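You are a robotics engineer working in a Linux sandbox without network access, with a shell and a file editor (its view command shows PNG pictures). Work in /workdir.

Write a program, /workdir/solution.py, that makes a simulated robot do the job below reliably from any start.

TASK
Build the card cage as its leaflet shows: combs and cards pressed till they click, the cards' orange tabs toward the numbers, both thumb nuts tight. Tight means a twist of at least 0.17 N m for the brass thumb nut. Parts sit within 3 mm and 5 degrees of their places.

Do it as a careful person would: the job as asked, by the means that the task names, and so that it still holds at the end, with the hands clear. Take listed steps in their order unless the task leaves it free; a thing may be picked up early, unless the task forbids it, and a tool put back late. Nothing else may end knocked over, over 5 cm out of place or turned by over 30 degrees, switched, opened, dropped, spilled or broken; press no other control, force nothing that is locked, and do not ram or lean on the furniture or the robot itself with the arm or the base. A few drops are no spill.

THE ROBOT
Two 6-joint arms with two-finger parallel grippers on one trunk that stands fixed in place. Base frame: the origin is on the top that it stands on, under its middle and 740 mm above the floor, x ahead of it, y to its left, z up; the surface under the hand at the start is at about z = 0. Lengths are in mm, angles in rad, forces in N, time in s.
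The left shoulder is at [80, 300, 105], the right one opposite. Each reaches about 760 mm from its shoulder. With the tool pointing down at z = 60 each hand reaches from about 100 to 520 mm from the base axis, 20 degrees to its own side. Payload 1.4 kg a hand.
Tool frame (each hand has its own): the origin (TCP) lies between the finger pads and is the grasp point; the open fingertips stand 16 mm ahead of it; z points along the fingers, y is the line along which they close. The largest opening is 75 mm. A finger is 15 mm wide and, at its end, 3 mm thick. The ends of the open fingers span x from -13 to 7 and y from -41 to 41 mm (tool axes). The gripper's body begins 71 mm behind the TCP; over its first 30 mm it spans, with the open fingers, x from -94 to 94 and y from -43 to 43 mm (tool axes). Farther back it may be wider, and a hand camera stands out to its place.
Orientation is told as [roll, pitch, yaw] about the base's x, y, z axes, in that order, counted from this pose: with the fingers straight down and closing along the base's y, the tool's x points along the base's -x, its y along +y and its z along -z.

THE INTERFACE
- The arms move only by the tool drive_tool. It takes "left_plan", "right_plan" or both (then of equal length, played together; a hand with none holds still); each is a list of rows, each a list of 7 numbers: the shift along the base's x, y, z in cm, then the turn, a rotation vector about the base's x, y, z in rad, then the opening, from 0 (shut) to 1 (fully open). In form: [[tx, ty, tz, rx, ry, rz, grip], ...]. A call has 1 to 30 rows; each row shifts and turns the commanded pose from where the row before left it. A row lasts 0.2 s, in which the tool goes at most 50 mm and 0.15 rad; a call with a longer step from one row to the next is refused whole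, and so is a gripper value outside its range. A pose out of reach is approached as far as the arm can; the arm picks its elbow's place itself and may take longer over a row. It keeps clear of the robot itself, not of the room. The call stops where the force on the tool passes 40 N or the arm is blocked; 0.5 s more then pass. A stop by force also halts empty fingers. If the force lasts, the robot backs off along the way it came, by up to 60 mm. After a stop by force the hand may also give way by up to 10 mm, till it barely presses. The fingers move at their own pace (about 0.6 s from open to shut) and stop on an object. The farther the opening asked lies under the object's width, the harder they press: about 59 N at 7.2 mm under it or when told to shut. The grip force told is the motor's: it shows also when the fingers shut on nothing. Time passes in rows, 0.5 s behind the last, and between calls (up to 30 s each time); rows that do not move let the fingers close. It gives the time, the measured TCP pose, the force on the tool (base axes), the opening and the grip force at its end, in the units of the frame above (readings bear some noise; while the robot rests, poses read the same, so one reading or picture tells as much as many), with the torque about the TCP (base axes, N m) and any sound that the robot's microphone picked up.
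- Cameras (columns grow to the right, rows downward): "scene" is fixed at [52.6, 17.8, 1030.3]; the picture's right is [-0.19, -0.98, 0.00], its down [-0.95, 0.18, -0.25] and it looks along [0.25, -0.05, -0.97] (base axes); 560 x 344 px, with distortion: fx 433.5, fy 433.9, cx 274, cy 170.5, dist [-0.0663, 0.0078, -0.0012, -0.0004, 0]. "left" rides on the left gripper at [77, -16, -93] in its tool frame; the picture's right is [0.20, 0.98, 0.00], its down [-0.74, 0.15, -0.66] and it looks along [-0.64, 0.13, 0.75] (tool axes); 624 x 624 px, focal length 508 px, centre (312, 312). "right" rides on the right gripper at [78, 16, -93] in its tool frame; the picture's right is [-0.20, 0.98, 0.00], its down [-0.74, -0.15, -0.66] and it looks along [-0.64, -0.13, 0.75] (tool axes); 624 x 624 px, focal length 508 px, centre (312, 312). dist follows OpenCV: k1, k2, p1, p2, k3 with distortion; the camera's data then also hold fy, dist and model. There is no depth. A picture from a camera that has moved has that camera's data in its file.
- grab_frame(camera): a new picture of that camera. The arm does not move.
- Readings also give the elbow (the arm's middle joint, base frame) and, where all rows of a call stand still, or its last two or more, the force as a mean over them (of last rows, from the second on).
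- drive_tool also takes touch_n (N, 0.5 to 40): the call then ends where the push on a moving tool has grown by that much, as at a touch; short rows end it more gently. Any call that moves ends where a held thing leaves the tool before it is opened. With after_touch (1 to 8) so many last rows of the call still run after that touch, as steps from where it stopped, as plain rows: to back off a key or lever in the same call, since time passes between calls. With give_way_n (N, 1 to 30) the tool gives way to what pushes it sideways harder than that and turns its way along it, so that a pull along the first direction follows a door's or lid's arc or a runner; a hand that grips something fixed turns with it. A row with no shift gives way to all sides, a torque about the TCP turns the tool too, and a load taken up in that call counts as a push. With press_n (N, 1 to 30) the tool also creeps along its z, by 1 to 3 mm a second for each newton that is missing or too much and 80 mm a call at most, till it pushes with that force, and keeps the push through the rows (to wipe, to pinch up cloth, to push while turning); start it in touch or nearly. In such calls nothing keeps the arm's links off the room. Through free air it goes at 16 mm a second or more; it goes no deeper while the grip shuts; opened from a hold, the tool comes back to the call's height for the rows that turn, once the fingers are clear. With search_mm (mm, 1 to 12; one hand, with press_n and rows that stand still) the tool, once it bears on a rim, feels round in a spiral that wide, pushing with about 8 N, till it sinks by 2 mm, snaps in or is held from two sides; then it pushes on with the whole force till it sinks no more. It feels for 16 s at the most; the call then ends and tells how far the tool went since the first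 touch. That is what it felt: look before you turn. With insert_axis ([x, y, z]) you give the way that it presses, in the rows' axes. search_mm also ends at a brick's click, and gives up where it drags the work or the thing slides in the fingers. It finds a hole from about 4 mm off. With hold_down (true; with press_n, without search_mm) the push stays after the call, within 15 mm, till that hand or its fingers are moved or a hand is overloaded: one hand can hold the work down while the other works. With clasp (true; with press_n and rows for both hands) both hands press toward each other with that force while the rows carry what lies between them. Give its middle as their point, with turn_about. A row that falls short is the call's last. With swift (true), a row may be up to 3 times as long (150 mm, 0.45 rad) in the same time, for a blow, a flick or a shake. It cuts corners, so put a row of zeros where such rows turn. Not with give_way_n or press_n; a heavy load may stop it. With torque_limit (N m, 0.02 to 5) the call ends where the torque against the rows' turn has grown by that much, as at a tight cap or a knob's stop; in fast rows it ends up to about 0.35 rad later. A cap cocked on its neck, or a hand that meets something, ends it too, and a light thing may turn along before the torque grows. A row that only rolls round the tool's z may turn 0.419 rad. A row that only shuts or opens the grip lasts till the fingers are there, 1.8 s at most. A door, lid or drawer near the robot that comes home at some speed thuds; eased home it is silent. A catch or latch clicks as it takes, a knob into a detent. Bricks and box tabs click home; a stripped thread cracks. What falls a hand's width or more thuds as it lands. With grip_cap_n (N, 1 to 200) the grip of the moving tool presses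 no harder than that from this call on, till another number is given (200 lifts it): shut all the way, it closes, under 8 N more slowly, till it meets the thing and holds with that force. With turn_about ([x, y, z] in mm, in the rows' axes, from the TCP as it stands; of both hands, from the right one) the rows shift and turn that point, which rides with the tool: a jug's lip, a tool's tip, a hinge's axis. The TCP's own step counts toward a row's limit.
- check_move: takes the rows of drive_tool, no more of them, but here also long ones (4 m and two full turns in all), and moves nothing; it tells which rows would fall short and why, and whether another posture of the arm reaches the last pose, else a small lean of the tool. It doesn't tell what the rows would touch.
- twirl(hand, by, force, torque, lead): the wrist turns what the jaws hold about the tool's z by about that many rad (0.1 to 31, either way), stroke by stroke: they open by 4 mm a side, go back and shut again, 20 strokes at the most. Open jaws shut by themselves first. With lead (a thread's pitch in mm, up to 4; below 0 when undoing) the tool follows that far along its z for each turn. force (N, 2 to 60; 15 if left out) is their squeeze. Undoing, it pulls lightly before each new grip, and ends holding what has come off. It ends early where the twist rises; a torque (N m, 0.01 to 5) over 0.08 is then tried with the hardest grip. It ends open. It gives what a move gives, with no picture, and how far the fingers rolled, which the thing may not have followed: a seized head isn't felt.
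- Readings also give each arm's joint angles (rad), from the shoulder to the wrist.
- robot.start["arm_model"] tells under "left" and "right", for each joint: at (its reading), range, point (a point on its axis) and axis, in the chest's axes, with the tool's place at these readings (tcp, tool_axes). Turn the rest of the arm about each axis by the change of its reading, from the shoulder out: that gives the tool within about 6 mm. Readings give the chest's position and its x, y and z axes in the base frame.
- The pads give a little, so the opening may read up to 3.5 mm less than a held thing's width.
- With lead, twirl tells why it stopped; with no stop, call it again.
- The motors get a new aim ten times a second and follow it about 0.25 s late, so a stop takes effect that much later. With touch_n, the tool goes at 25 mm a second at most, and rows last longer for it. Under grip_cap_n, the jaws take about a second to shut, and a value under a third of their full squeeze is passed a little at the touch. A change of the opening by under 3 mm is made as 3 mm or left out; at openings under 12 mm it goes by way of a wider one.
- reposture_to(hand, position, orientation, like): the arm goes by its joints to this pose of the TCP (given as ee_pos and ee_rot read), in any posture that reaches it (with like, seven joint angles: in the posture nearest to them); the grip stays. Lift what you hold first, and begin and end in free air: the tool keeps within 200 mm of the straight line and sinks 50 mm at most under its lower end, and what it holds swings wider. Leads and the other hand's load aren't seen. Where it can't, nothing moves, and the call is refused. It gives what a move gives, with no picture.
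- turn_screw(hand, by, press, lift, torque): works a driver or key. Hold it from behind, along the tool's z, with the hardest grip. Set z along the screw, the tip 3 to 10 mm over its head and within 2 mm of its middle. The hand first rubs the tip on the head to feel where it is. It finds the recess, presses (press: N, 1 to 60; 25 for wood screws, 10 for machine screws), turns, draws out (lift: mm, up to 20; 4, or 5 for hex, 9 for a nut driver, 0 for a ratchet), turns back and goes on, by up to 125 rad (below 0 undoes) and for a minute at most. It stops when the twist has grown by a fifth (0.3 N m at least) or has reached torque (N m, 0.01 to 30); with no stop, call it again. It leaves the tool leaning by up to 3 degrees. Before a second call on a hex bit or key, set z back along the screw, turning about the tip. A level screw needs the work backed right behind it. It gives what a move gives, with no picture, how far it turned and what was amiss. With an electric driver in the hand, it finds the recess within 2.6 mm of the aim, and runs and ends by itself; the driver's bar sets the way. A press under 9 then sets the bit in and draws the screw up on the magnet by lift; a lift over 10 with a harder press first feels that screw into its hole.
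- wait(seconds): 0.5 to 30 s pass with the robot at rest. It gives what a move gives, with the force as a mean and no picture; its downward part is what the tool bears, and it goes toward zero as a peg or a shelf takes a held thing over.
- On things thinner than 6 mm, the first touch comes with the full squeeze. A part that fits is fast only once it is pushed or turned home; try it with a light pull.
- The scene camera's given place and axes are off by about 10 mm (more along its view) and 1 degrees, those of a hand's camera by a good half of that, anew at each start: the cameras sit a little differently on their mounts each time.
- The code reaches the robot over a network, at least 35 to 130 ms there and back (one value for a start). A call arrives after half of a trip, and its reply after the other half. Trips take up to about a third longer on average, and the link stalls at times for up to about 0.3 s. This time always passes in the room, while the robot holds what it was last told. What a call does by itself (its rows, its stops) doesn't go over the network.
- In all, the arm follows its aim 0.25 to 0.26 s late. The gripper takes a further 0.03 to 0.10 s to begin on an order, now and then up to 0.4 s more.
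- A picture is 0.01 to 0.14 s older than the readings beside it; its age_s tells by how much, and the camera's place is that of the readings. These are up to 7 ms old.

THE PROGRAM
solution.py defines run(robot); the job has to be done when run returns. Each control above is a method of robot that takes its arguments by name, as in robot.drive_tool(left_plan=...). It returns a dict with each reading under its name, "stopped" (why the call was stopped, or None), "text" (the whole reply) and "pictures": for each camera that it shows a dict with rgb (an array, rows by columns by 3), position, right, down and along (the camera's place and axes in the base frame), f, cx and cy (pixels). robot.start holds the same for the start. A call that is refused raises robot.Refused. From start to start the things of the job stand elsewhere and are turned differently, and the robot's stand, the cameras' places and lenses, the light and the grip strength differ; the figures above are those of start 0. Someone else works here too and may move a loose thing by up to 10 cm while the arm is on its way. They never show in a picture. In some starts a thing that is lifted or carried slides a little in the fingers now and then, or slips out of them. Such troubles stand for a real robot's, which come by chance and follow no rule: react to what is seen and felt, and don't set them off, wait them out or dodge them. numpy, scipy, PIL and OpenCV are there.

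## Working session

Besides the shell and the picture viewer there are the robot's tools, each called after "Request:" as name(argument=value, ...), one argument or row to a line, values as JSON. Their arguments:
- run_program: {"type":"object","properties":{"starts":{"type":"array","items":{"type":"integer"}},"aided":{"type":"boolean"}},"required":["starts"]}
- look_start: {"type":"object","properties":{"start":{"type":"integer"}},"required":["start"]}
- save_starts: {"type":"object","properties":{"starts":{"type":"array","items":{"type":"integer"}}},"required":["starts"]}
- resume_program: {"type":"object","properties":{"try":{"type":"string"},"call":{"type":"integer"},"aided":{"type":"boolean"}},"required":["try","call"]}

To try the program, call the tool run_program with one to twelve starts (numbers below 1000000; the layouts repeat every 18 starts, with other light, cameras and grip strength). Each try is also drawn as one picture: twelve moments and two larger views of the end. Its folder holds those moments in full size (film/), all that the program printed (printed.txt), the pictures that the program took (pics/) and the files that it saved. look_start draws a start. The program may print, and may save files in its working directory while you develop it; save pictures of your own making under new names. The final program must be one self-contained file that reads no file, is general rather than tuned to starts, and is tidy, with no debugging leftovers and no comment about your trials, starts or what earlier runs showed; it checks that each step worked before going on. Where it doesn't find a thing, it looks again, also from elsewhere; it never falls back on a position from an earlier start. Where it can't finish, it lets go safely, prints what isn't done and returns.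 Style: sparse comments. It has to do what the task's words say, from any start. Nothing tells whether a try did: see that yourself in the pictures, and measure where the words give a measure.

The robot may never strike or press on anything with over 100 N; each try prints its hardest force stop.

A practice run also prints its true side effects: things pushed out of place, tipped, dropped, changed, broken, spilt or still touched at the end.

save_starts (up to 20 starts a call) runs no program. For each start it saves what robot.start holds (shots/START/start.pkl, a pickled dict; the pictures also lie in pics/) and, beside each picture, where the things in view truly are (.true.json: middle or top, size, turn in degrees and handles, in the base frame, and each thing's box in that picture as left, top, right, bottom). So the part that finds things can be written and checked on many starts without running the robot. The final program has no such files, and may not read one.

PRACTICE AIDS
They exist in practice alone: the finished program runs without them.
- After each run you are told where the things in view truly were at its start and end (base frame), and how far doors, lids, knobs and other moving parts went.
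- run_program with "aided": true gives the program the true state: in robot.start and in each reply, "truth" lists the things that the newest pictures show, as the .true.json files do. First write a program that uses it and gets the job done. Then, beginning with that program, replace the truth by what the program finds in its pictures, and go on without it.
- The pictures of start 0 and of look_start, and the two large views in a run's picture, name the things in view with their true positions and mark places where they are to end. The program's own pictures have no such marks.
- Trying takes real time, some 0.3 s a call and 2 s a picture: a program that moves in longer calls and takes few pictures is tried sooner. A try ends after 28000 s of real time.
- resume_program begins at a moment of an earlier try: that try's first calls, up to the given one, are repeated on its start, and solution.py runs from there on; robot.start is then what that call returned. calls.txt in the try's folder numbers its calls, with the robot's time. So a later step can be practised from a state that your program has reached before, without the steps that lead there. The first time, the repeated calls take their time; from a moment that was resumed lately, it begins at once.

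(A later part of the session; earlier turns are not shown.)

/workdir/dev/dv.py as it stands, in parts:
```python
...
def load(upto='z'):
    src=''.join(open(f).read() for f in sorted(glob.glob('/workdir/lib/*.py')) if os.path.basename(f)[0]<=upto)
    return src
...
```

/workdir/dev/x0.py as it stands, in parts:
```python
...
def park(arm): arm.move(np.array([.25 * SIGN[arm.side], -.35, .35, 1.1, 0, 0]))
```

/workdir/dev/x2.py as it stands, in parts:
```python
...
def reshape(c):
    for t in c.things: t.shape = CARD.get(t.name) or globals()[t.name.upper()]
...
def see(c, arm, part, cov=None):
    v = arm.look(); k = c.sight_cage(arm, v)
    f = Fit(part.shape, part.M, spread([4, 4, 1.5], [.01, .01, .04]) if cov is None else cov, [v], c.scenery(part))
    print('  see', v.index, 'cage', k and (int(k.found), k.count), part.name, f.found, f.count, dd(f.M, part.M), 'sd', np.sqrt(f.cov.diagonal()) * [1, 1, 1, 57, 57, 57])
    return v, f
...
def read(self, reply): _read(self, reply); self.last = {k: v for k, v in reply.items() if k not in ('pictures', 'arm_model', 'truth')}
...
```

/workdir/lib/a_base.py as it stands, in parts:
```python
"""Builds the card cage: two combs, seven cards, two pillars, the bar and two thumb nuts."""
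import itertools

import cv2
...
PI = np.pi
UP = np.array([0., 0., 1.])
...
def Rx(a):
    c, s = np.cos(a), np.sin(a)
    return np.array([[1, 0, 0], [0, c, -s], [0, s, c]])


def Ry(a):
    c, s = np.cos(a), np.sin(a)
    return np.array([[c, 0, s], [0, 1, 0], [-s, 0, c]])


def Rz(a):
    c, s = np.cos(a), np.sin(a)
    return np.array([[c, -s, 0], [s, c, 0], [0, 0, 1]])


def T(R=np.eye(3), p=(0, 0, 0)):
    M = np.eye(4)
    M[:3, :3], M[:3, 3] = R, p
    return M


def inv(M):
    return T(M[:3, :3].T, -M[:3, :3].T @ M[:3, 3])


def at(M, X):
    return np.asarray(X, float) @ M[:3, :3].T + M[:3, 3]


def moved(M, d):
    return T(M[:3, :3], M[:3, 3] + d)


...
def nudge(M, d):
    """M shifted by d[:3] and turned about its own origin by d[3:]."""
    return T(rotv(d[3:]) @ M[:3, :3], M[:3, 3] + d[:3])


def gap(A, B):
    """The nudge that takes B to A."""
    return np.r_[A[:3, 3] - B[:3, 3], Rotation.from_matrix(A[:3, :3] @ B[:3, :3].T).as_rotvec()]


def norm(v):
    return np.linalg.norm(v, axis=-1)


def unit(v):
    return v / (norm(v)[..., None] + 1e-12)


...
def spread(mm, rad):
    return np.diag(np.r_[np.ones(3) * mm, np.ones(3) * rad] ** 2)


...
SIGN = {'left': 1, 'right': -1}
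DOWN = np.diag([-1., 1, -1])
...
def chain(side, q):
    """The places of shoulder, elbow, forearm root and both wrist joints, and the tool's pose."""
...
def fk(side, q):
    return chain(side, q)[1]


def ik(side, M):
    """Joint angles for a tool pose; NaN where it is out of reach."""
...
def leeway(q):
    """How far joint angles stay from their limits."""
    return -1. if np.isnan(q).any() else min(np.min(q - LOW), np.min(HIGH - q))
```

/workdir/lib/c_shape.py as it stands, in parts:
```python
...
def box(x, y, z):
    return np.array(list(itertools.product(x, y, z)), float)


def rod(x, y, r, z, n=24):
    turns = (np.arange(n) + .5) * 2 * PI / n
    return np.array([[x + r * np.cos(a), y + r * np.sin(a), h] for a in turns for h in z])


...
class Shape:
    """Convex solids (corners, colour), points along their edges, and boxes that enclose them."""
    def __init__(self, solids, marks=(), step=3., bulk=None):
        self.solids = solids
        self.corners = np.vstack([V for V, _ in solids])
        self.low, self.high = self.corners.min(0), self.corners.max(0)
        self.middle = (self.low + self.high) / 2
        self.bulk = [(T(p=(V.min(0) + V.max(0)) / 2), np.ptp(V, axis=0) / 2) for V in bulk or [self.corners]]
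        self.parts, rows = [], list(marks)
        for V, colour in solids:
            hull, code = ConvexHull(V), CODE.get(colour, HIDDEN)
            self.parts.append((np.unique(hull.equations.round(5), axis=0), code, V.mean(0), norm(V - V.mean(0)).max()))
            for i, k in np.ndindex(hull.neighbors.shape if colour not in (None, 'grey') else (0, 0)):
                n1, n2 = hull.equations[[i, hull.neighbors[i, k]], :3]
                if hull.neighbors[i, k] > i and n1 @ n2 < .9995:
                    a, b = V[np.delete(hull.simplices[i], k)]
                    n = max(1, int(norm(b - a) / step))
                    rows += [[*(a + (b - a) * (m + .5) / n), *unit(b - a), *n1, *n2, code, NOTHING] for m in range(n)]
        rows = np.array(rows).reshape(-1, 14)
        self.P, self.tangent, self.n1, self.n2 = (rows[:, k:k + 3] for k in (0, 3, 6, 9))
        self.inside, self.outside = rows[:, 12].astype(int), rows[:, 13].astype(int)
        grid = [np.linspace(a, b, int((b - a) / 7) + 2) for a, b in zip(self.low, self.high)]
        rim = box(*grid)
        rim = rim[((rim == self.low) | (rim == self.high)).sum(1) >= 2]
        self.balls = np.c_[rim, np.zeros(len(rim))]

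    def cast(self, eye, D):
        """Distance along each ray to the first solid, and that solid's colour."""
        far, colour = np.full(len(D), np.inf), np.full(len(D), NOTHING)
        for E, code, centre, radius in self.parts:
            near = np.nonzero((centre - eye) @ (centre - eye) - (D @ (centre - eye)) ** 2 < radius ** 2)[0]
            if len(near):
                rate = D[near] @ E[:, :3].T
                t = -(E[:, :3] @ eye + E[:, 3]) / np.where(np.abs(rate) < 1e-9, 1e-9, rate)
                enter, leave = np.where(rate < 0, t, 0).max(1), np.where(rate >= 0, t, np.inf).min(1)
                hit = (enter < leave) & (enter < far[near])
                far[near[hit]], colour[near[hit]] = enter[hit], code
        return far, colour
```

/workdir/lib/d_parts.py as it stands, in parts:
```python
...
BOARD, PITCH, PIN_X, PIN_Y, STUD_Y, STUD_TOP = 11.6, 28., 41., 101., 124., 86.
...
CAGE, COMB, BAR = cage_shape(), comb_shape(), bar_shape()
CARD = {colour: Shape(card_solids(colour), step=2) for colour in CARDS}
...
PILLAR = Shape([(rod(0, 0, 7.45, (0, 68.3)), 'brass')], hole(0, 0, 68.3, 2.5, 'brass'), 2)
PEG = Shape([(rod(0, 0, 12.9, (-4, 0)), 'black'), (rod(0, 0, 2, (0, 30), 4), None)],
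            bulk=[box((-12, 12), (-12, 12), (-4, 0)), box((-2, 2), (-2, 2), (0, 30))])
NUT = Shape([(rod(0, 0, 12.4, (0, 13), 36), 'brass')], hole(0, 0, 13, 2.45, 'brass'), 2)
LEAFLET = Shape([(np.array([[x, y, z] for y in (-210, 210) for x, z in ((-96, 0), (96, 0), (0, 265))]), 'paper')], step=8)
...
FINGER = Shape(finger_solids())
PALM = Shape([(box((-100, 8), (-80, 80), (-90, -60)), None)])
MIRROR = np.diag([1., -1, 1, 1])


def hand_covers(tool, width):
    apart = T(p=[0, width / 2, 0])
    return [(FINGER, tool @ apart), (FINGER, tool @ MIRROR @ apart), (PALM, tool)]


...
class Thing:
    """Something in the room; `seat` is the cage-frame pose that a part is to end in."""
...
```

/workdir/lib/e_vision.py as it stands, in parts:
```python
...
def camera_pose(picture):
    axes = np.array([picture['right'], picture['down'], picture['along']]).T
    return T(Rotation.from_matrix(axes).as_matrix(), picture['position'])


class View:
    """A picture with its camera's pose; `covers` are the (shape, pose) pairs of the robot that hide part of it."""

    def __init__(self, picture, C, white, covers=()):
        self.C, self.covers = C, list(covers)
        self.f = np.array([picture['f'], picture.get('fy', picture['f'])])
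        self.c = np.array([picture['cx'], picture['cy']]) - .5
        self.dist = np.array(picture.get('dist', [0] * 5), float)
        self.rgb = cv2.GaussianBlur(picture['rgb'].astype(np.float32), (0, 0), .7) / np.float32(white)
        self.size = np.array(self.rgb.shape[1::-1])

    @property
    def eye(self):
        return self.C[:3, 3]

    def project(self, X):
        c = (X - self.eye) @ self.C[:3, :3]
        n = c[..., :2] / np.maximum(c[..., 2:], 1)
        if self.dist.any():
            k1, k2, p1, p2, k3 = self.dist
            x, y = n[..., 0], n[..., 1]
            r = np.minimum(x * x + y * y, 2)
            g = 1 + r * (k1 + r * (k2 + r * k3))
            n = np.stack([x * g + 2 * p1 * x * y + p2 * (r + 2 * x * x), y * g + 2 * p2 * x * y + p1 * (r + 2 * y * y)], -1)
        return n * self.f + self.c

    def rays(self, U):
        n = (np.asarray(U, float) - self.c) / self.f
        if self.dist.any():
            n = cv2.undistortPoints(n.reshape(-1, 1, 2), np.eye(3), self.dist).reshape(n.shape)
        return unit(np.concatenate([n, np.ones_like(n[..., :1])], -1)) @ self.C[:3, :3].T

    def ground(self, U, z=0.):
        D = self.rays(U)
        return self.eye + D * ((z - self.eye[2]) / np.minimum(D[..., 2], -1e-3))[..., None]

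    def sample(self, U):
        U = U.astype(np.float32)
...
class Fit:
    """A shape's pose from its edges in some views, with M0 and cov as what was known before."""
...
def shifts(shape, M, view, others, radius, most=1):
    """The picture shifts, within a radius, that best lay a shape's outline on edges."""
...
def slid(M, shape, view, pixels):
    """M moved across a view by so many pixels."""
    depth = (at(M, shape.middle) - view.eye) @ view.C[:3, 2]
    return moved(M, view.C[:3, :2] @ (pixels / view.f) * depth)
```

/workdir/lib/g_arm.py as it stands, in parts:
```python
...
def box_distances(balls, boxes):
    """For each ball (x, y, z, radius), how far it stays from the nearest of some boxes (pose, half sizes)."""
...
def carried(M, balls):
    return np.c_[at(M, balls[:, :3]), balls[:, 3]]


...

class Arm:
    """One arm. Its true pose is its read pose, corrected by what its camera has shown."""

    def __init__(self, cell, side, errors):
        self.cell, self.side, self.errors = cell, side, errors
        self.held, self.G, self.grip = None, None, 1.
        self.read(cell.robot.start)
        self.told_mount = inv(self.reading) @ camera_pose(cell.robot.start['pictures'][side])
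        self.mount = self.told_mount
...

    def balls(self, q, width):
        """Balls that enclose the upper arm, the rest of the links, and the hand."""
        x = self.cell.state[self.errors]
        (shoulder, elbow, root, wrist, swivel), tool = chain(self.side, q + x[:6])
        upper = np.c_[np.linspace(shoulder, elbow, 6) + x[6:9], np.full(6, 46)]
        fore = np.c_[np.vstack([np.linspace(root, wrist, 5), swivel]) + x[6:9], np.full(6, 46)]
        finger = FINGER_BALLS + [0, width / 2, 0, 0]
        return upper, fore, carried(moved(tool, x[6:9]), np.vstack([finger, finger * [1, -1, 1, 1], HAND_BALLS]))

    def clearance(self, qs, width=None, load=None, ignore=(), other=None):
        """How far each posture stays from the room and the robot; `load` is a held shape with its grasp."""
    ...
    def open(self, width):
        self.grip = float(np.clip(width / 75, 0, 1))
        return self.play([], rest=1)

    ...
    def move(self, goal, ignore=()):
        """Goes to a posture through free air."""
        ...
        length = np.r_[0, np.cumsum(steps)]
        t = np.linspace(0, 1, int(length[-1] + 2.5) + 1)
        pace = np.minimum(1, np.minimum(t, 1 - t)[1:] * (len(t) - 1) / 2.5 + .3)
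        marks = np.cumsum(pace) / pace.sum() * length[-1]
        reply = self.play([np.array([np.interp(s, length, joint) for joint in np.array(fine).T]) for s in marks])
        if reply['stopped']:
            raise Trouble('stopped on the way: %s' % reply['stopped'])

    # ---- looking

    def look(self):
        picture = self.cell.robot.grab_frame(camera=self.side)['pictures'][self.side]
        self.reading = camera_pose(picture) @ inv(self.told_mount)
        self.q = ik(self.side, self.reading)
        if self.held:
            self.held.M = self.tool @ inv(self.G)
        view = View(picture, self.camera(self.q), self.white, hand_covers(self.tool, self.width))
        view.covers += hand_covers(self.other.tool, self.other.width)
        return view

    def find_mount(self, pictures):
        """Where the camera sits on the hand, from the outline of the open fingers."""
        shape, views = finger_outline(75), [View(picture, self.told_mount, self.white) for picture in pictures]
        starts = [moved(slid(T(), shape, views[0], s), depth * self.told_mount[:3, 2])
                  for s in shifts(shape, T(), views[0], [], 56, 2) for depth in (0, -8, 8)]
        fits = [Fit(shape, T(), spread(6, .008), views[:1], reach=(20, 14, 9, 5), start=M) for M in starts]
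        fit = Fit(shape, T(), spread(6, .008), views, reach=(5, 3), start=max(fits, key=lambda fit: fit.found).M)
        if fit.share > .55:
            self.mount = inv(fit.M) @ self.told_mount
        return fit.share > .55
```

View /workdir/tmp/a.png

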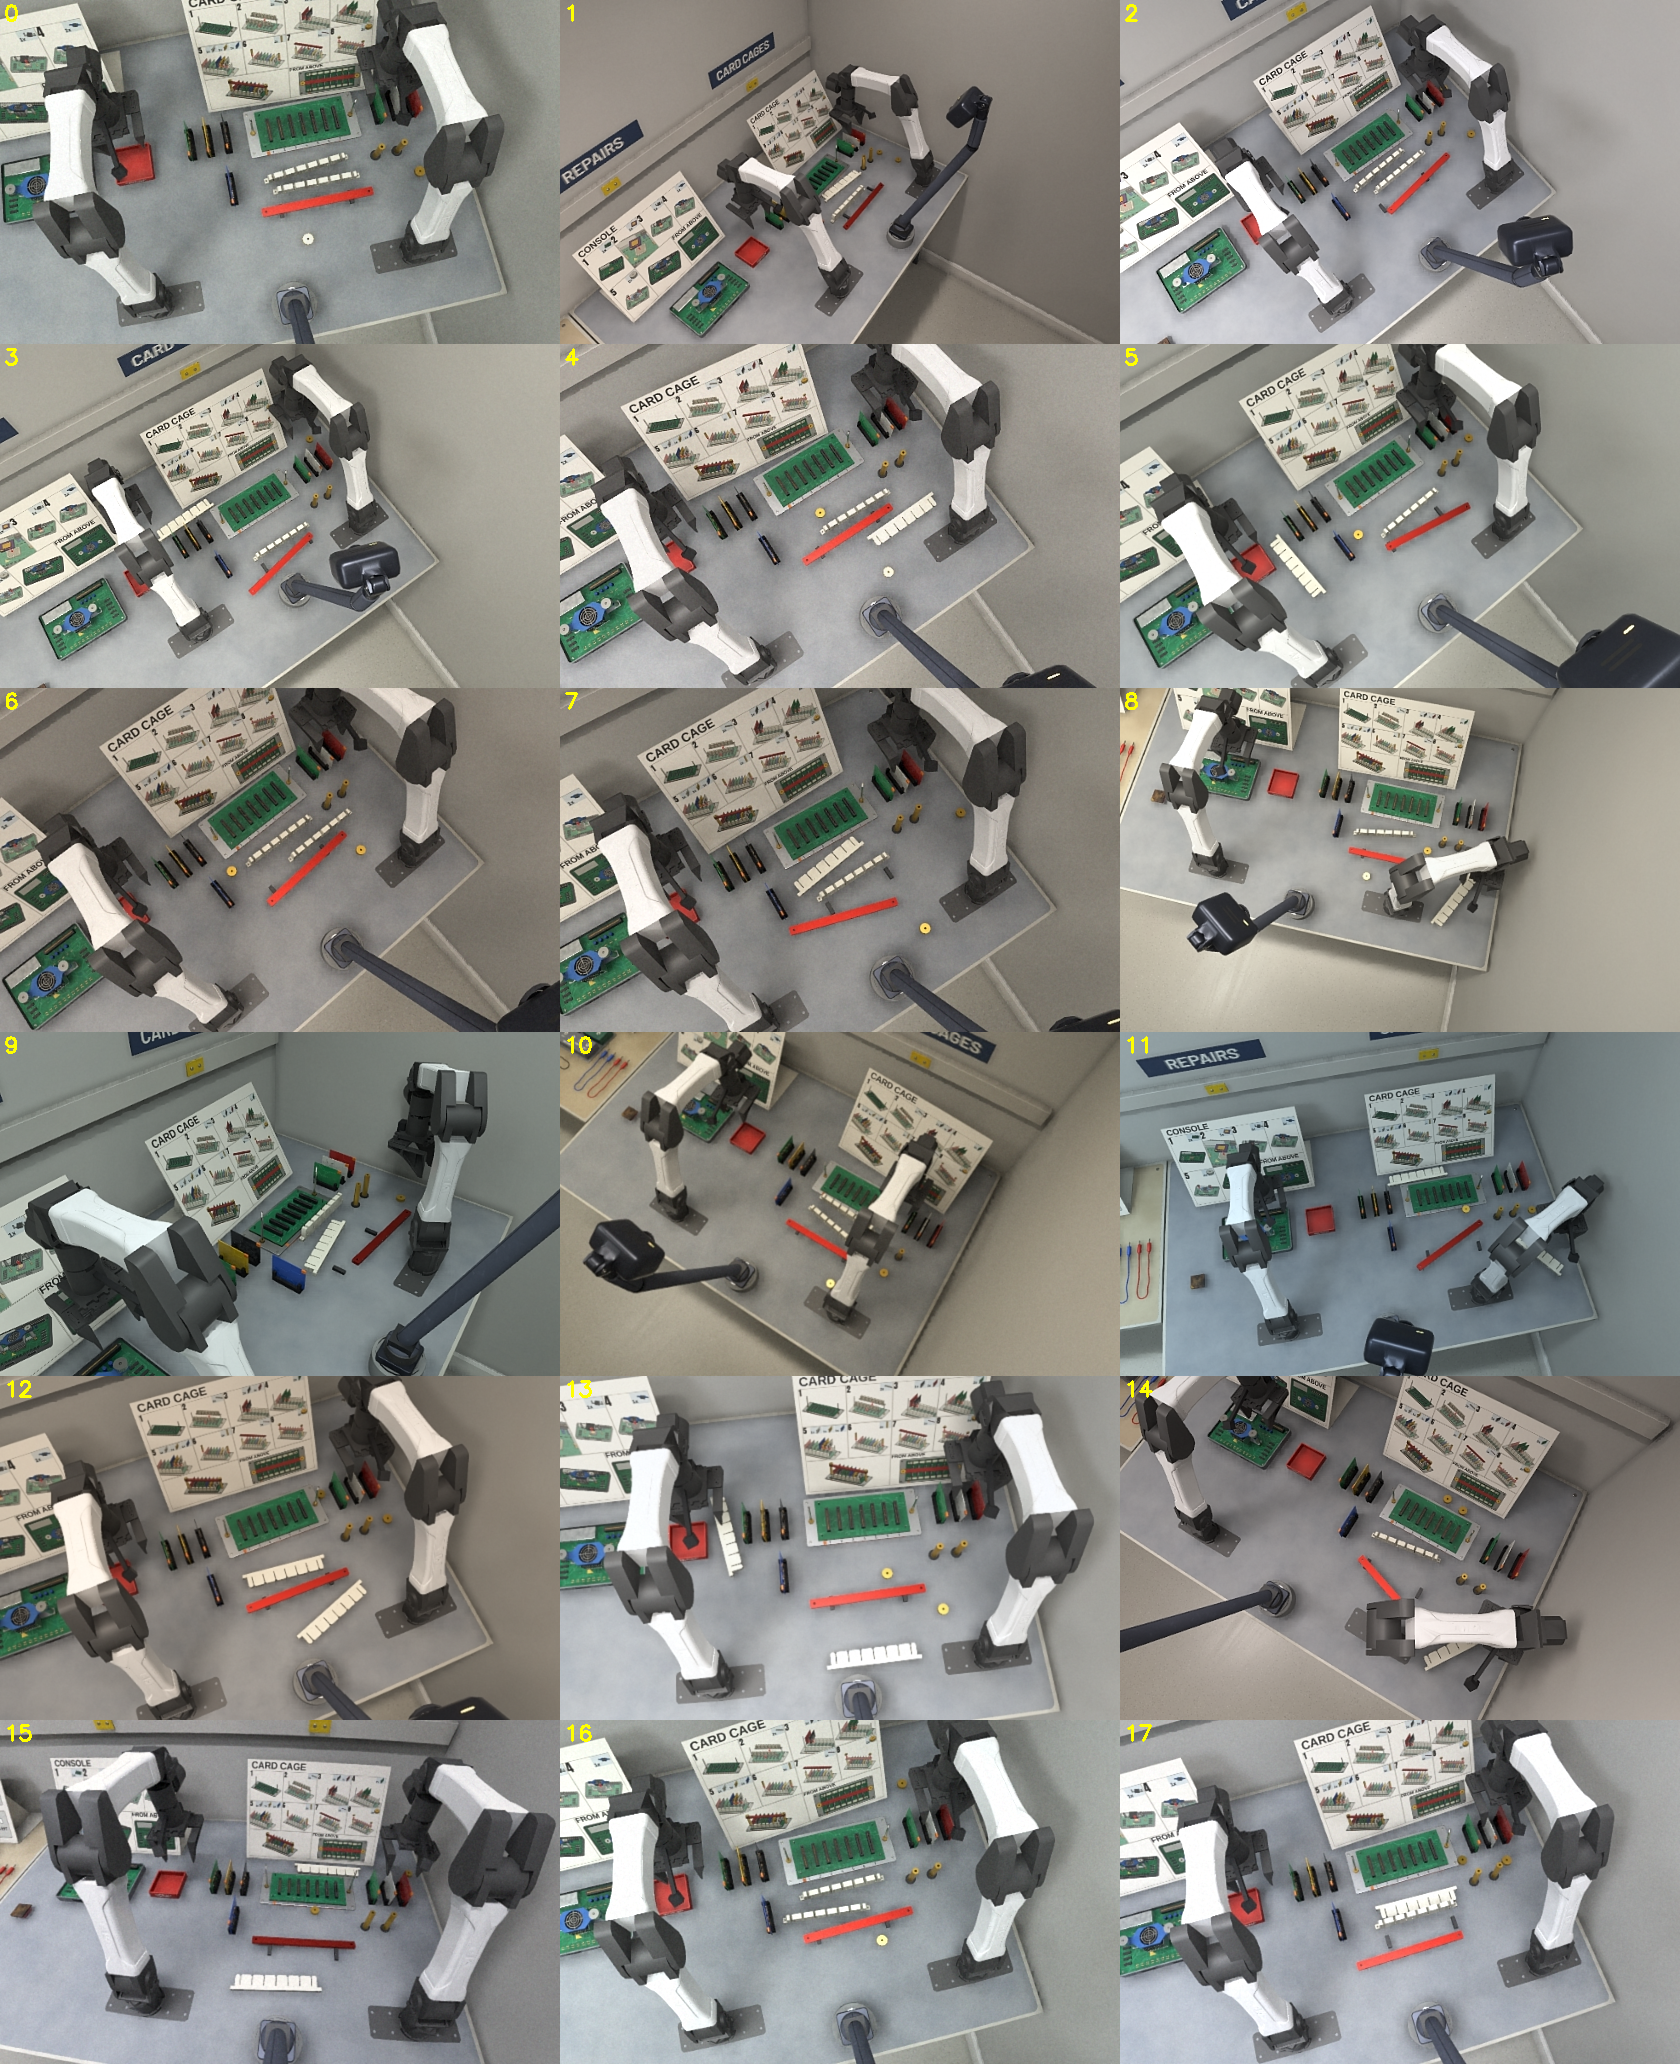

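```bash
cd /workdir; python3 - <<'E'
exec(open('/workdir/dev/dv.py').read())
def V(s):
    p=pickle.load(open(f'/workdir/shots/{s}/start.pkl','rb'))['pictures']['scene']; return View(p,camera_pose(p),[120]*3)
def g(s,pts,z):
    o=np.array([s%3*560,s//3*344]); print(s,z,V(s).ground(np.array(pts,float)-o,z)[:,:2].round().tolist())
g(0,[(505,290),(470,180)],0); g(0,[(420,318),(440,343)],-740)
g(2,[(1563,190)],0); g(2,[(1530,225),(1640,340)],-740)
g(3,[(437,560)],0); g(3,[(395,600),(460,685)],-740)
g(5,[(1580,528)],0); g(5,[(1520,578),(1560,650)],-740)
g(8,[(1485,968),(1522,745)],0); g(8,[(1455,970),(1462,1025)],-740)
g(11,[(1597,1317),(1550,1105)],0)
g(16,[(1043,2012)],0);g(16,[(985,2030),(993,2060)],-740)
g(10,[(1000,1175),(905,1365)],0)
g(15,[(10,1880)],0)
E
```

```text
0 0 [[-75.0, -511.0], [196.0, -505.0]]
0 -740 [[-198.0, -521.0], [-306.0, -575.0]]
2 0 [[-59.0, -480.0]]
2 -740 [[-68.0, -620.0], [-766.0, -648.0]]
3 0 [[-189.0, -407.0]]
3 -740 [[-222.0, -456.0], [-689.0, -453.0]]
5 0 [[-74.0, -463.0]]
5 -740 [[-146.0, -490.0], [-502.0, -408.0]]
8 0 [[-92.0, -608.0], [711.0, -607.0]]
8 -740 [[-111.0, -617.0], [-355.0, -698.0]]
11 0 [[-119.0, -679.0], [659.0, -785.0]]
16 0 [[-93.0, -454.0]]
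16 -740 [[-222.0, -542.0], [-342.0, -541.0]]
10 0 [[702.0, -532.0], [14.0, -537.0]]
15 0 [[383.0, 951.0]]
```

```bash
cd /workdir
mkdir -p old && cp -r lib old/lib1 && cp -r dev old/dev1
python3 - <<'E'
import re
p='/workdir/lib/d_parts.py'; s=open(p).read()
s=s.replace("""PALM = Shape([(box((-100, 8), (-80, 80), (-90, -60)), None)])
MIRROR = np.diag([1., -1, 1, 1])


def hand_covers(tool, width):
    apart = T(p=[0, width / 2, 0])
    return [(FINGER, tool @ apart), (FINGER, tool @ MIRROR @ apart), (PALM, tool)]
""","""PALM = Shape([(box((-100, 8), (-50, 50), (-100, -60)), None), (box((-84, -4), (-40, 40), (-200, -100)), None)])
CAMERA = Shape([(box((50, 115), (-40, 40), (-135, -70)), None), (box((-4, 60), (-14, 14), (-135, -100)), None)])
LINK = Shape([(box((-45, 45), (-45, 45), (-45, 305)), None)])
STANDS = [box((15, 105), (y - 45, y + 45), (0, 70)) for y in (300, -300)]
STANDS += [box((20, 100), (y - 102, y + 102), (0, 4)) for y in (300, -300)]
STANDS += [box((-90, 42), (-48, 48), (0, 40)), box((-70, 15), (-28, 28), (0, 900))]
TRUNK = Shape([(V, None) for V in STANDS], bulk=STANDS)
MIRROR = np.diag([1., -1, 1, 1])


def hand_covers(tool, width):
    apart = T(p=[0, width / 2, 0])
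    return [(FINGER, tool @ apart), (FINGER, tool @ MIRROR @ apart), (PALM, tool)]


def link_cover(a, b):
    along = unit(b - a)
    across = unit(np.cross(along, UP + [1e-6, 0, 0]))
    return LINK, T(np.array([across, np.cross(along, across), along]).T, a)
""")
s=s.replace("(rod(0, 0, 2, (0, 30), 4), None)],\n            bulk=[box((-12, 12), (-12, 12), (-4, 0)), box((-2, 2), (-2, 2), (0, 30))])","(rod(0, 0, 2, (0, 13), 4), None)],\n            bulk=[box((-12, 12), (-12, 12), (-4, 0)), box((-2, 2), (-2, 2), (0, 13))])")
open(p,'w').write(s)

p='/workdir/lib/c_shape.py'; s=open(p).read()
s=s.replace("""        grid = [np.linspace(a, b, int((b - a) / 7) + 2) for a, b in zip(self.low, self.high)]
        rim = box(*grid)
        rim = rim[((rim == self.low) | (rim == self.high)).sum(1) >= 2]
        self.balls = np.c_[rim, np.zeros(len(rim))]
""","""
    @functools.cached_property
    def balls(self):
        \"\"\"Points along the edges of the enclosing box, as balls of no radius.\"\"\"
        rim = box(*[np.linspace(a, b, int((b - a) / 7) + 2) for a, b in zip(self.low, self.high)])
        rim = rim[((rim == self.low) | (rim == self.high)).sum(1) >= 2]
        return np.c_[rim, np.zeros(len(rim))]
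""")
open(p,'w').write(s)
p='/workdir/lib/a_base.py'; s=open(p).read()
s=s.replace("import itertools\n","import functools\nimport itertools\n")
open(p,'w').write(s)

p='/workdir/lib/e_vision.py'; s=open(p).read()
a=s.index('class View'); b=s.index('def cast(')
s=s[:a]+'''class View:
    """A picture with its camera's pose; `covers` are the (shape, pose) pairs of the robot that hide part of it."""

    def __init__(self, picture, C, white, covers=()):
        self.picture, self.C, self.white, self.covers = picture, C, white, list(covers)
        self.f, self.c = picture['f'], np.array([picture['cx'], picture['cy']]) - .5
        self.rgb = cv2.GaussianBlur(picture['rgb'].astype(np.float32), (0, 0), .7) / np.float32(white)
        self.size = np.array(self.rgb.shape[1::-1])

    @property
    def eye(self):
        return self.C[:3, 3]

    def project(self, X):
        local = (X - self.eye) @ self.C[:3, :3]
        return local[..., :2] / np.maximum(local[..., 2:], 1) * self.f + self.c

    def rays(self, U):
        flat = (np.asarray(U, float) - self.c) / self.f
        return unit(np.concatenate([flat, np.ones_like(flat[..., :1])], -1)) @ self.C[:3, :3].T

    def sample(self, U):
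        U = U.astype(np.float32)
        return cv2.remap(self.rgb, U[..., 0], U[..., 1], cv2.INTER_LINEAR, borderMode=cv2.BORDER_REPLICATE)

    def within(self, U, rim=3):
        return ((U > rim) & (U < self.size - 1 - rim)).all(-1)


'''+s[b:]
open(p,'w').write(s)

p='/workdir/lib/g_arm.py'; s=open(p).read()
a=s.index('class Arm'); b=s.index('    def balls(')
s=s[:a]+'''PLAY = np.r_[np.full(3, 1.), np.full(3, .003)]


class Arm:
    """One arm. Its true pose is its read pose, corrected by what the cameras have shown.

    Its share of the cell's state holds the offsets of its joints, its base and its camera, and its passing play.
    """

    def __init__(self, cell, side, first):
        self.cell, self.side, self.errors, self.slack = cell, side, slice(first, first + 21), slice(first + 15, first + 21)
        self.held, self.G, self.grip, self.q = None, None, 1., None
        self.read(cell.robot.start)
        self.told_mount = inv(self.reading) @ camera_pose(cell.robot.start['pictures'][side])
        self.mount = self.told_mount
        self.white = np.full(3, 120.)

    def read(self, reply):
        roll, pitch, yaw = reply[self.side + '_ee_rot']
        self.width = reply[self.side + '_grip_width']
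        self.force, self.torque = (np.array(reply[self.side + key]) for key in ('_contact_force', '_wrist_torque'))
        self.note(T(Rz(yaw) @ Ry(pitch) @ Rx(roll) @ DOWN, reply[self.side + '_ee_pos']))

    def note(self, reading):
        q = ik(self.side, reading)
        way = 0 if self.q is None else norm(q - self.q)
        if way > .004:
            self.cell.forget(self.slack, np.diag(PLAY ** 2), .85 * np.exp(-way / .5))
        self.reading, self.q = reading, q
        if self.held:
            self.held.M = self.tool @ inv(self.G)

    def pose(self, q, state=None):
        x = (self.cell.state if state is None else state)[self.errors]
        return nudge(moved(fk(self.side, q + x[:6]), x[6:9]), x[15:])

    def camera(self, q, state=None):
        x = (self.cell.state if state is None else state)[self.errors]
        return self.pose(q, state) @ nudge(self.mount, x[9:15])

    def solve(self, M):
        x = self.cell.state[self.errors]
        return ik(self.side, moved(nudge(M, -x[15:]), -x[6:9])) - x[:6]

    @property
    def tool(self):
        return self.pose(self.q)

    @property
    def other(self):
        return next(arm for arm in self.cell.arms if arm is not self)

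    def covers(self):
        """The solids of this arm, as far as they hide things from its own camera."""
        x = self.cell.state[self.errors]
        shoulder, elbow, root, _, swivel = chain(self.side, self.q + x[:6])[0] + x[6:9]
        return hand_covers(self.tool, self.width) + [link_cover(shoulder, elbow), link_cover(root, swivel)]

'''+s[b:]
s=s.replace("carried(moved(tool, x[6:9]), np.vstack","carried(moved(tool, x[6:9] + x[15:18]), np.vstack")
a=s.index('    def look(self)'); b=s.index('    def find_mount')
s=s[:a]+'''    def look(self):
        picture = self.cell.robot.grab_frame(camera=self.side)['pictures'][self.side]
        self.note(camera_pose(picture) @ inv(self.told_mount))
        view = View(picture, self.camera(self.q), self.white, self.covers() + self.other.covers() + [(CAMERA, self.other.tool)])
        view.arm, view.q = self, self.q
        return view

'''+s[b:]
open(p,'w').write(s)
E
cat > lib/h_cell.py <<'E'
# ---------------------------------------------------------------- the work cell

PART = slice(6, 12)
PARK = {side: np.array([.1 * sign, -.4, .35, 1.2, 0, 0]) for side, sign in SIGN.items()}


def block(x, y, z):
    V = box(x, y, z)
    return T(p=V.mean(0)), np.ptp(V, axis=0) / 2


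class Cell:
    """The robot and what it knows of the room.

    A Kalman filter joins the errors of the cage's pose, of the pose of the part in work, and of both arms.
    """

    def __init__(self, robot):
        self.robot, self.things, self.cage, self.part = robot, [Thing('trunk', TRUNK, T())], None, None
        arm = np.r_[np.full(6, .03), 8, 8, 3, np.full(3, .6), np.full(3, .003), PLAY]
        self.state, self.cov = np.zeros(54), np.diag(np.r_[25, 25, .3, .001, .001, .06, np.ones(6), arm, arm] ** 2)
        self.arms = [Arm(self, side, 12 + 21 * k) for k, side in enumerate(SIGN)]
        self.room = [block((-900, 1200), (-1500, 1500), (-100, -2)), block((740, 900), (-1500, 1500), (0, 1500))]
        self.sides = [block((-900, 900), (-900, -440), (0, 1500))]
        self.unseen = [block((130, 900), (-900, 900), (0, 85)), block((370, 900), (-900, 900), (0, 275))]

    def boxes(self, ignore=()):
        return self.room + self.sides + self.unseen + [
            (thing.M @ M, half) for thing in self.things if thing not in ignore for M, half in thing.shape.bulk]

    def scenery(self, *ignore):
        return [(thing.shape, thing.M) for thing in self.things if thing not in ignore]

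    def forget(self, which, cov, keep=0.):
        self.state[which] *= keep
        self.cov[which] *= keep
        self.cov[:, which] *= keep
        self.cov[which, which] += (1 - keep ** 2) * cov

    def focus(self, part, mm, rad):
        """Makes a part the one in work; the spread is along the tool's axes if it is held."""
        self.part = part
        self.forget(PART, spread(np.array(mm), np.array(rad)))

    def holder(self, thing):
        return next((arm for arm in self.arms if arm.held is thing), None)

    def where(self, thing, state):
        arm = self.holder(thing)
        if arm:
            return arm.pose(arm.q, state) @ nudge(T(), state[PART]) @ inv(arm.G)
        return nudge(thing.M, state[:6] if thing is self.cage else state[PART])

    def sight(self, view, thing, least=.4):
        """Fits the cage or the part in work in an arm's newest view, and refines the state."""
        def seen(state):
            return gap(view.C @ inv(view.arm.camera(view.q, state)) @ self.where(thing, state), thing.M)

        view.C = view.arm.camera(view.q)
        H = np.array([seen(self.state + 1e-4 * e) / 1e-4 for e in np.eye(len(self.state))]).T
        S = H @ self.cov @ H.T + spread(.2, .001)
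        fit = search(thing.shape, thing.M, S, view, self.scenery(thing))
        d = gap(fit.M, thing.M)
        if fit.share < least or fit.found < 10 or d @ np.linalg.solve(S, d) > 40:
            return None
        gain = self.cov @ H.T @ np.linalg.inv(S)
        self.state, self.cov = self.state + gain @ d, self.cov - gain @ (S - fit.cov) @ gain.T
        for each in filter(None, (self.cage, self.part)):
            each.M = self.where(each, self.state)
            arm = self.holder(each)
            if arm:
                arm.G = inv(each.M) @ arm.tool
        self.state[:12] = 0
        view.C, view.covers[:5] = view.arm.camera(view.q), view.arm.covers()
        return fit

    def shown(self, C, points, scenery):
        """Which points a camera at C would see."""
        local = at(inv(C), points)
        far, _ = cast(scenery, C[:3, 3], unit(points - C[:3, 3]))
        return (np.abs(local[:, :2]).max(1) < .58 * local[:, 2]) & (far > norm(local) - 3)

    def viewpoint(self, arm, points, distance, ignore=(), prefer=lambda C: 0, margin=25):
        """A free posture from which an arm's camera sees most of some points, or None."""
        target, aim = points.mean(0), Rx(-.26)
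        options = []
        for turn, steep, roll, far in itertools.product(
                np.arange(16) * PI / 8, (.55, .8, 1.05, 1.3), np.arange(-3, 4) * .45, (1, 1.3, 1.7, 2.2)):
            R = Rz(turn) @ Ry(steep) @ [[0, 0, 1], [1, 0, 0], [0, 1, 0]] @ Rz(roll)
            C = T(R @ aim, target - R[:, 2] * distance * far)
            q = ik(arm.side, C @ inv(arm.mount))
            if leeway(q) > .03:
                options.append((prefer(C) + far - 1 + .5 * abs(steep - 1) + .12 * norm(q - arm.q), C))
        best, scenery = (np.inf, None), self.scenery(arm.held, *ignore) + arm.other.covers() + [(CAMERA, arm.other.tool)]
        for cost, C in sorted(options, key=lambda option: option[0]):
            if cost > best[0]:
                break
            q = arm.solve(C @ inv(arm.mount))
            if leeway(q) > .05 and arm.clearance([q], load=arm.load)[0] > margin:
                shown = self.shown(C, points, scenery + hand_covers(arm.pose(q), arm.width))
                best = min(best, (cost + 4 * (1 - shown.mean()), q), key=lambda option: option[0])
        return best[1]

    def glance(self, arm, points, distance, earlier=(), **options):
        """A view of some points, from another side than the earlier views if that can be had."""
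        def alike(C):
            way = unit(points.mean(0) - C[:3, 3])
            return sum(max(0, 1 - norm(unit(points.mean(0) - view.eye) - way) / .5) * (1 + max(0, 1 - norm(view.q - arm.solve(C @ inv(arm.mount)))))
                       for view in earlier)

        q = self.viewpoint(arm, points, distance, prefer=alike, **options)
        if q is not None:
            arm.move(q)
            return arm.look()

    def scan(self, points, times, views):
        """Adds views till each point has been seen so many times."""
        need = np.full(len(points), float(times))
        for view in views:
            need -= self.shown(view.C, points, self.scenery() + view.covers) & (norm(points - view.eye) < 480)
        for arm in sorted(self.arms, key=lambda arm: -norm(arm.q - PARK[arm.side])):
            mine = points[:, 1] * SIGN[arm.side] >= -20 if arm.side == 'left' else points[:, 1] < 20
            while need[mine].max(initial=0) > 0:
                near = norm(points[:, None] - points) < 150
                group = near[np.argmax((near @ (np.maximum(need, 0) * mine)) * (need > 0) * mine)] & (need > 0) & mine
                arm.other.park()
                view = self.glance(arm, points[group], 280, [v for v in views if self.shown(v.C, points[group], []).mean() > .5])
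                need[group] -= .5
                if view:
                    self.sight(view, self.cage)
                    views.append(view)
                    need -= (self.shown(view.C, points, self.scenery() + view.covers) & (norm(points - view.eye) < 480)) * np.where(group, .5, 1)
        return views


E
cat >> lib/e_vision.py <<'E'
def search(shape, M, cov, view, others):
    """The best fit in one view, looked for as widely as the doubt about the pose asks."""
    doubt = np.sqrt(cov.diagonal()[:3].sum()) * view.f / norm(at(M, shape.middle) - view.eye)
    if doubt < 7:
        return Fit(shape, M, cov, [view], others, (9, 5, 3))
    starts = [slid(M, shape, view, s) for s in shifts(shape, M, view, others, int(min(80, doubt * 2)), 4)]
    starts += [starts[0] @ T(p=[0, y, 0]) for y in (PITCH, -PITCH) if doubt > 30]
    return max((Fit(shape, M, cov, [view], others, (16, 9, 5, 3), start) for start in starts), key=lambda fit: fit.found)


E
python3 - <<'E'
p='/workdir/lib/g_arm.py'; s=open(p).read()
s=s.replace("""    # ---- looking
""","""    def park(self):
        if norm(self.q - PARK[self.side]) > .1:
            self.move(PARK[self.side])

    # ---- looking
""")
open(p,'w').write(s)
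E
cat > dev/log.py <<'E'

import pickle, time
LOG = []
T0 = time.time()
_call, _look = Arm.call, Arm.look
def call(self, control, **kw):
    r = _call(self, control, **kw)
    c = self.cell
    c.truth = r.get('truth') or getattr(c, 'truth', None)
    c.n = getattr(c, 'n', 0) + 1
    c.t = r['time']
    extra = [l for l in r['text'].split('\n') if l and not l.startswith(('left', 'right', 'time', 'chest', 'stops so far'))]
    if extra or r['stopped']: print('   [%d] %s %s' % (c.n, self.side, control), [e[:330 if control != 'drive_tool' else 110] for e in extra] or r['stopped'])
    return r
def look(self):
    got = {}
    robot = self.cell.robot
    class R:
        def __getattr__(s, k): return getattr(robot, k)
        def grab_frame(s, **kw):
            got['r'] = robot.grab_frame(**kw); return got['r']
    self.cell.robot = R()
    try: v = _look(self)
    finally: self.cell.robot = robot
    c = self.cell
    c.n = getattr(c, 'n', 0) + 1
    c.truth = got['r'].get('truth') or getattr(c, 'truth', None)
    pic = dict(v.picture); pic['rgb'] = cv2.imencode('.png', pic['rgb'])[1]
    snap()
    LOG.append(dict(side=self.side, pic=pic, view=v, cell=c, n=c.n, q=self.q.copy(), width=self.width, truth=got['r'].get('truth'), held=self.held and self.held.name))
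    v.index = len(LOG) - 1
    return v
def name_of(shape):
    for k, s in list(CARD.items()) + list(globals().items()):
        if s is shape: return k
    return 'CAGE'
def snap():
    if LOG and 'view' in LOG[-1]:
        e = LOG[-1]; v, c = e.pop('view'), e.pop('cell')
        e.update(C=v.C, white=np.array(v.white), covers=[(name_of(s), M) for s, M in v.covers], things=[(name_of(t.shape), t.M.copy(), t.done) for t in c.things])
_play = Arm.play
def play(self, *a, **k):
    snap(); return _play(self, *a, **k)
Arm.call, Arm.look, Arm.play = call, look, play
def save_log():
    snap(); pickle.dump(LOG, open('log.pkl', 'wb')); print('real time %.0f cpu %.0f' % (time.time() - T0, time.process_time()))
np.set_printoptions(precision=2, suppress=True, linewidth=200)
def dd(A, B): return gap(A, B) * [1, 1, 1, 57.3, 57.3, 57.3]
def tru(cell, *words):
    for t in getattr(cell, 'truth', None) or []:
        if any(w in t['name'] for w in words): print('      truth', t['name'], t['centre'], t['yaw'], t['tilt'])
E
python3 - <<'E'
import json,glob
for s in (0,3,9,14):
    d={}
    for f in glob.glob(f'/workdir/shots/{s}/pics/*.true.json'):
        j=json.load(open(f)); j=j if isinstance(j,list) else j.get('things',j)
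        for t in j: d[(t['name'],tuple(t['centre']))]=t
    print(s,sorted({k[0] for k in d}))
print([t for k,t in d.items() if k[0] in('leaflet','scrap tray','backplane','locking bar','guide comb')])
E
```

```text
0 ['brass thumb nut', 'cooling fan', 'guide comb', 'locking bar', 'memory card', 'port card', 'power card', 'processor card', 'scrap tray', 'sound card', 'spacer pillar', 'video card']
3 ['brass thumb nut', 'guide comb', 'leaflet', 'locking bar', 'memory card', 'port card', 'power card', 'processor card', 'scrap tray', 'sound card', 'spacer pillar', 'steel thumb nut', 'video card']
9 ['brass thumb nut', 'cooling fan', 'guide comb', 'heat sink', 'locking bar', 'memory card', 'port card', 'power card', 'processor card', 'sound card', 'spacer pillar', 'steel thumb nut', 'video card']
14 ['brass thumb nut', 'cooling fan', 'guide comb', 'locking bar', 'memory card', 'port card', 'power card', 'processor card', 'sound card', 'spacer pillar', 'steel thumb nut', 'video card']
[{'name': 'locking bar', 'centre': [176.0, -267.0, 9.0], 'size': [268.0, 20.0, 8.0], 'yaw': -109.0, 'tilt': 2, 'foot_top_z': [0.0, 18.0]}, {'name': 'guide comb', 'centre': [311.0, -238.0, 18.0], 'size': [212.0, 12.0, 35.0], 'yaw': -82.0, 'tilt': 0, 'foot_top_z': [0.0, 35.0]}, {'name': 'guide comb', 'centre': [138.0, -497.0, 6.0], 'size': [212.0, 12.0, 35.0], 'yaw': 145.0, 'tilt': 90, 'foot_top_z': [0.0, 12.0]}]
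```

```bash
cd /workdir; cat > dev/x3.py <<'E'
COL = {'power': 'red', 'processor': 'black', 'memory': 'green', 'video': 'blue', 'sound': 'yellow', 'port': 'white'}
REL = {'processor card': (0, 189), 'sound card': (0, 234), 'video card': (-130, 199), 'port card': (0, -236), 'power card': (0, -281)}
def run(robot):
    c = Cell(robot)
    try:
        t = [t for t in robot.start['truth'] if t['name'] in REL][0]; K = np.array(t['centre'][:2]) - REL[t['name']]; print('cage', K)
        for arm in c.arms: arm.park()
        first = []
        for arm in c.arms:
            s = SIGN[arm.side]; pictures = []
            for turn in (0, .45, .9):
                q = ik(arm.side, T(Ry(.05) @ DOWN, [220, 300 * s, 130])); q[0] = -turn * s
                arm.move(q); v = arm.look(); pictures.append(v.picture)
            w = np.median(np.vstack([p['rgb'][:300].reshape(-1, 3) for p in pictures]), 0); arm.white = w
            print(arm.side, w, arm.find_mount(pictures), dd(arm.mount, arm.told_mount))
            arm.park()
        c.cage = Thing('cage', CAGE, T(p=[*K, BOARD])); c.things.append(c.cage); c.cov[:2, :2] = np.eye(2) * .01; c.cov[5, 5] = 1e-8
        c.sides = [block((-900, 900), (-1200, K[1] - 430), (0, 1500)), block((K[0] - 160, 900), (K[1] + 470, 1200), (0, 275))]
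        c.unseen = [block((130, 900), (-900, 900), (0, 85)), block((K[0] + 62, 900), (-900, 900), (0, 275))]
        pts = at(c.cage.M, box((-50, 0, 50), (-110, -55, 0, 55, 110), [13])); views = []
        for arm in c.arms:
            mine = []; arm.other.park()
            for k in range(5):
                t0 = time.process_time(); v = c.glance(arm, pts, 240, mine); t1 = time.process_time()
                f = c.sight(v, c.cage); mine.append(v)
                print(k, arm.q, f and (int(f.found), f.count), '%.1f %.1f' % (t1 - t0, time.process_time() - t1))
            views += mine
            x = c.state[arm.errors]; print(x[:6] * 57.3, x[6:12], x[12:15] * 57.3, x[15:18])
        face = at(c.cage.M, box([140], (-250, -125, 0, 125, 250), (0, 100, 200)))
        for arm in c.arms:
            arm.other.park(); v = c.glance(arm, face, 450); c.sight(v, c.cage); views.append(v)
        lf = [t for e in LOG for t in e['truth'] if t['name'] == 'leaflet' and abs(t['centre'][1] - K[1]) < 200]; print(lf[:1])
        if lf:
            c.things.append(Thing('leaflet', LEAFLET, T(Rz(np.radians(lf[0]['yaw'] + 90)), [*lf[0]['centre'][:2], 0]))); c.unseen.pop()
        grid = box(np.arange(50, K[0] + 170, 40), K[1] + np.arange(-360, 441, 40), [5])
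        grid = grid[box_distances(np.c_[grid, np.zeros(len(grid))], [(t.M @ M, h) for t in c.things for M, h in t.shape.bulk]) > 5]
        if lf: grid = grid[(np.abs(at(inv(c.things[-1].M), grid)[:, :2]) > [100, 210]).any(1)]
        t0 = time.process_time(); c.scan(grid, 3, views); print('scan', len(views), time.process_time() - t0, 'time', c.t)
        pickle.dump(dict(state=c.state, mounts=[a.mount for a in c.arms], K=K), open('cal.pkl', 'wb'))
    finally: save_log()
E
./mk dev/log.py dev/x3.py
```

```text
(no output)
```

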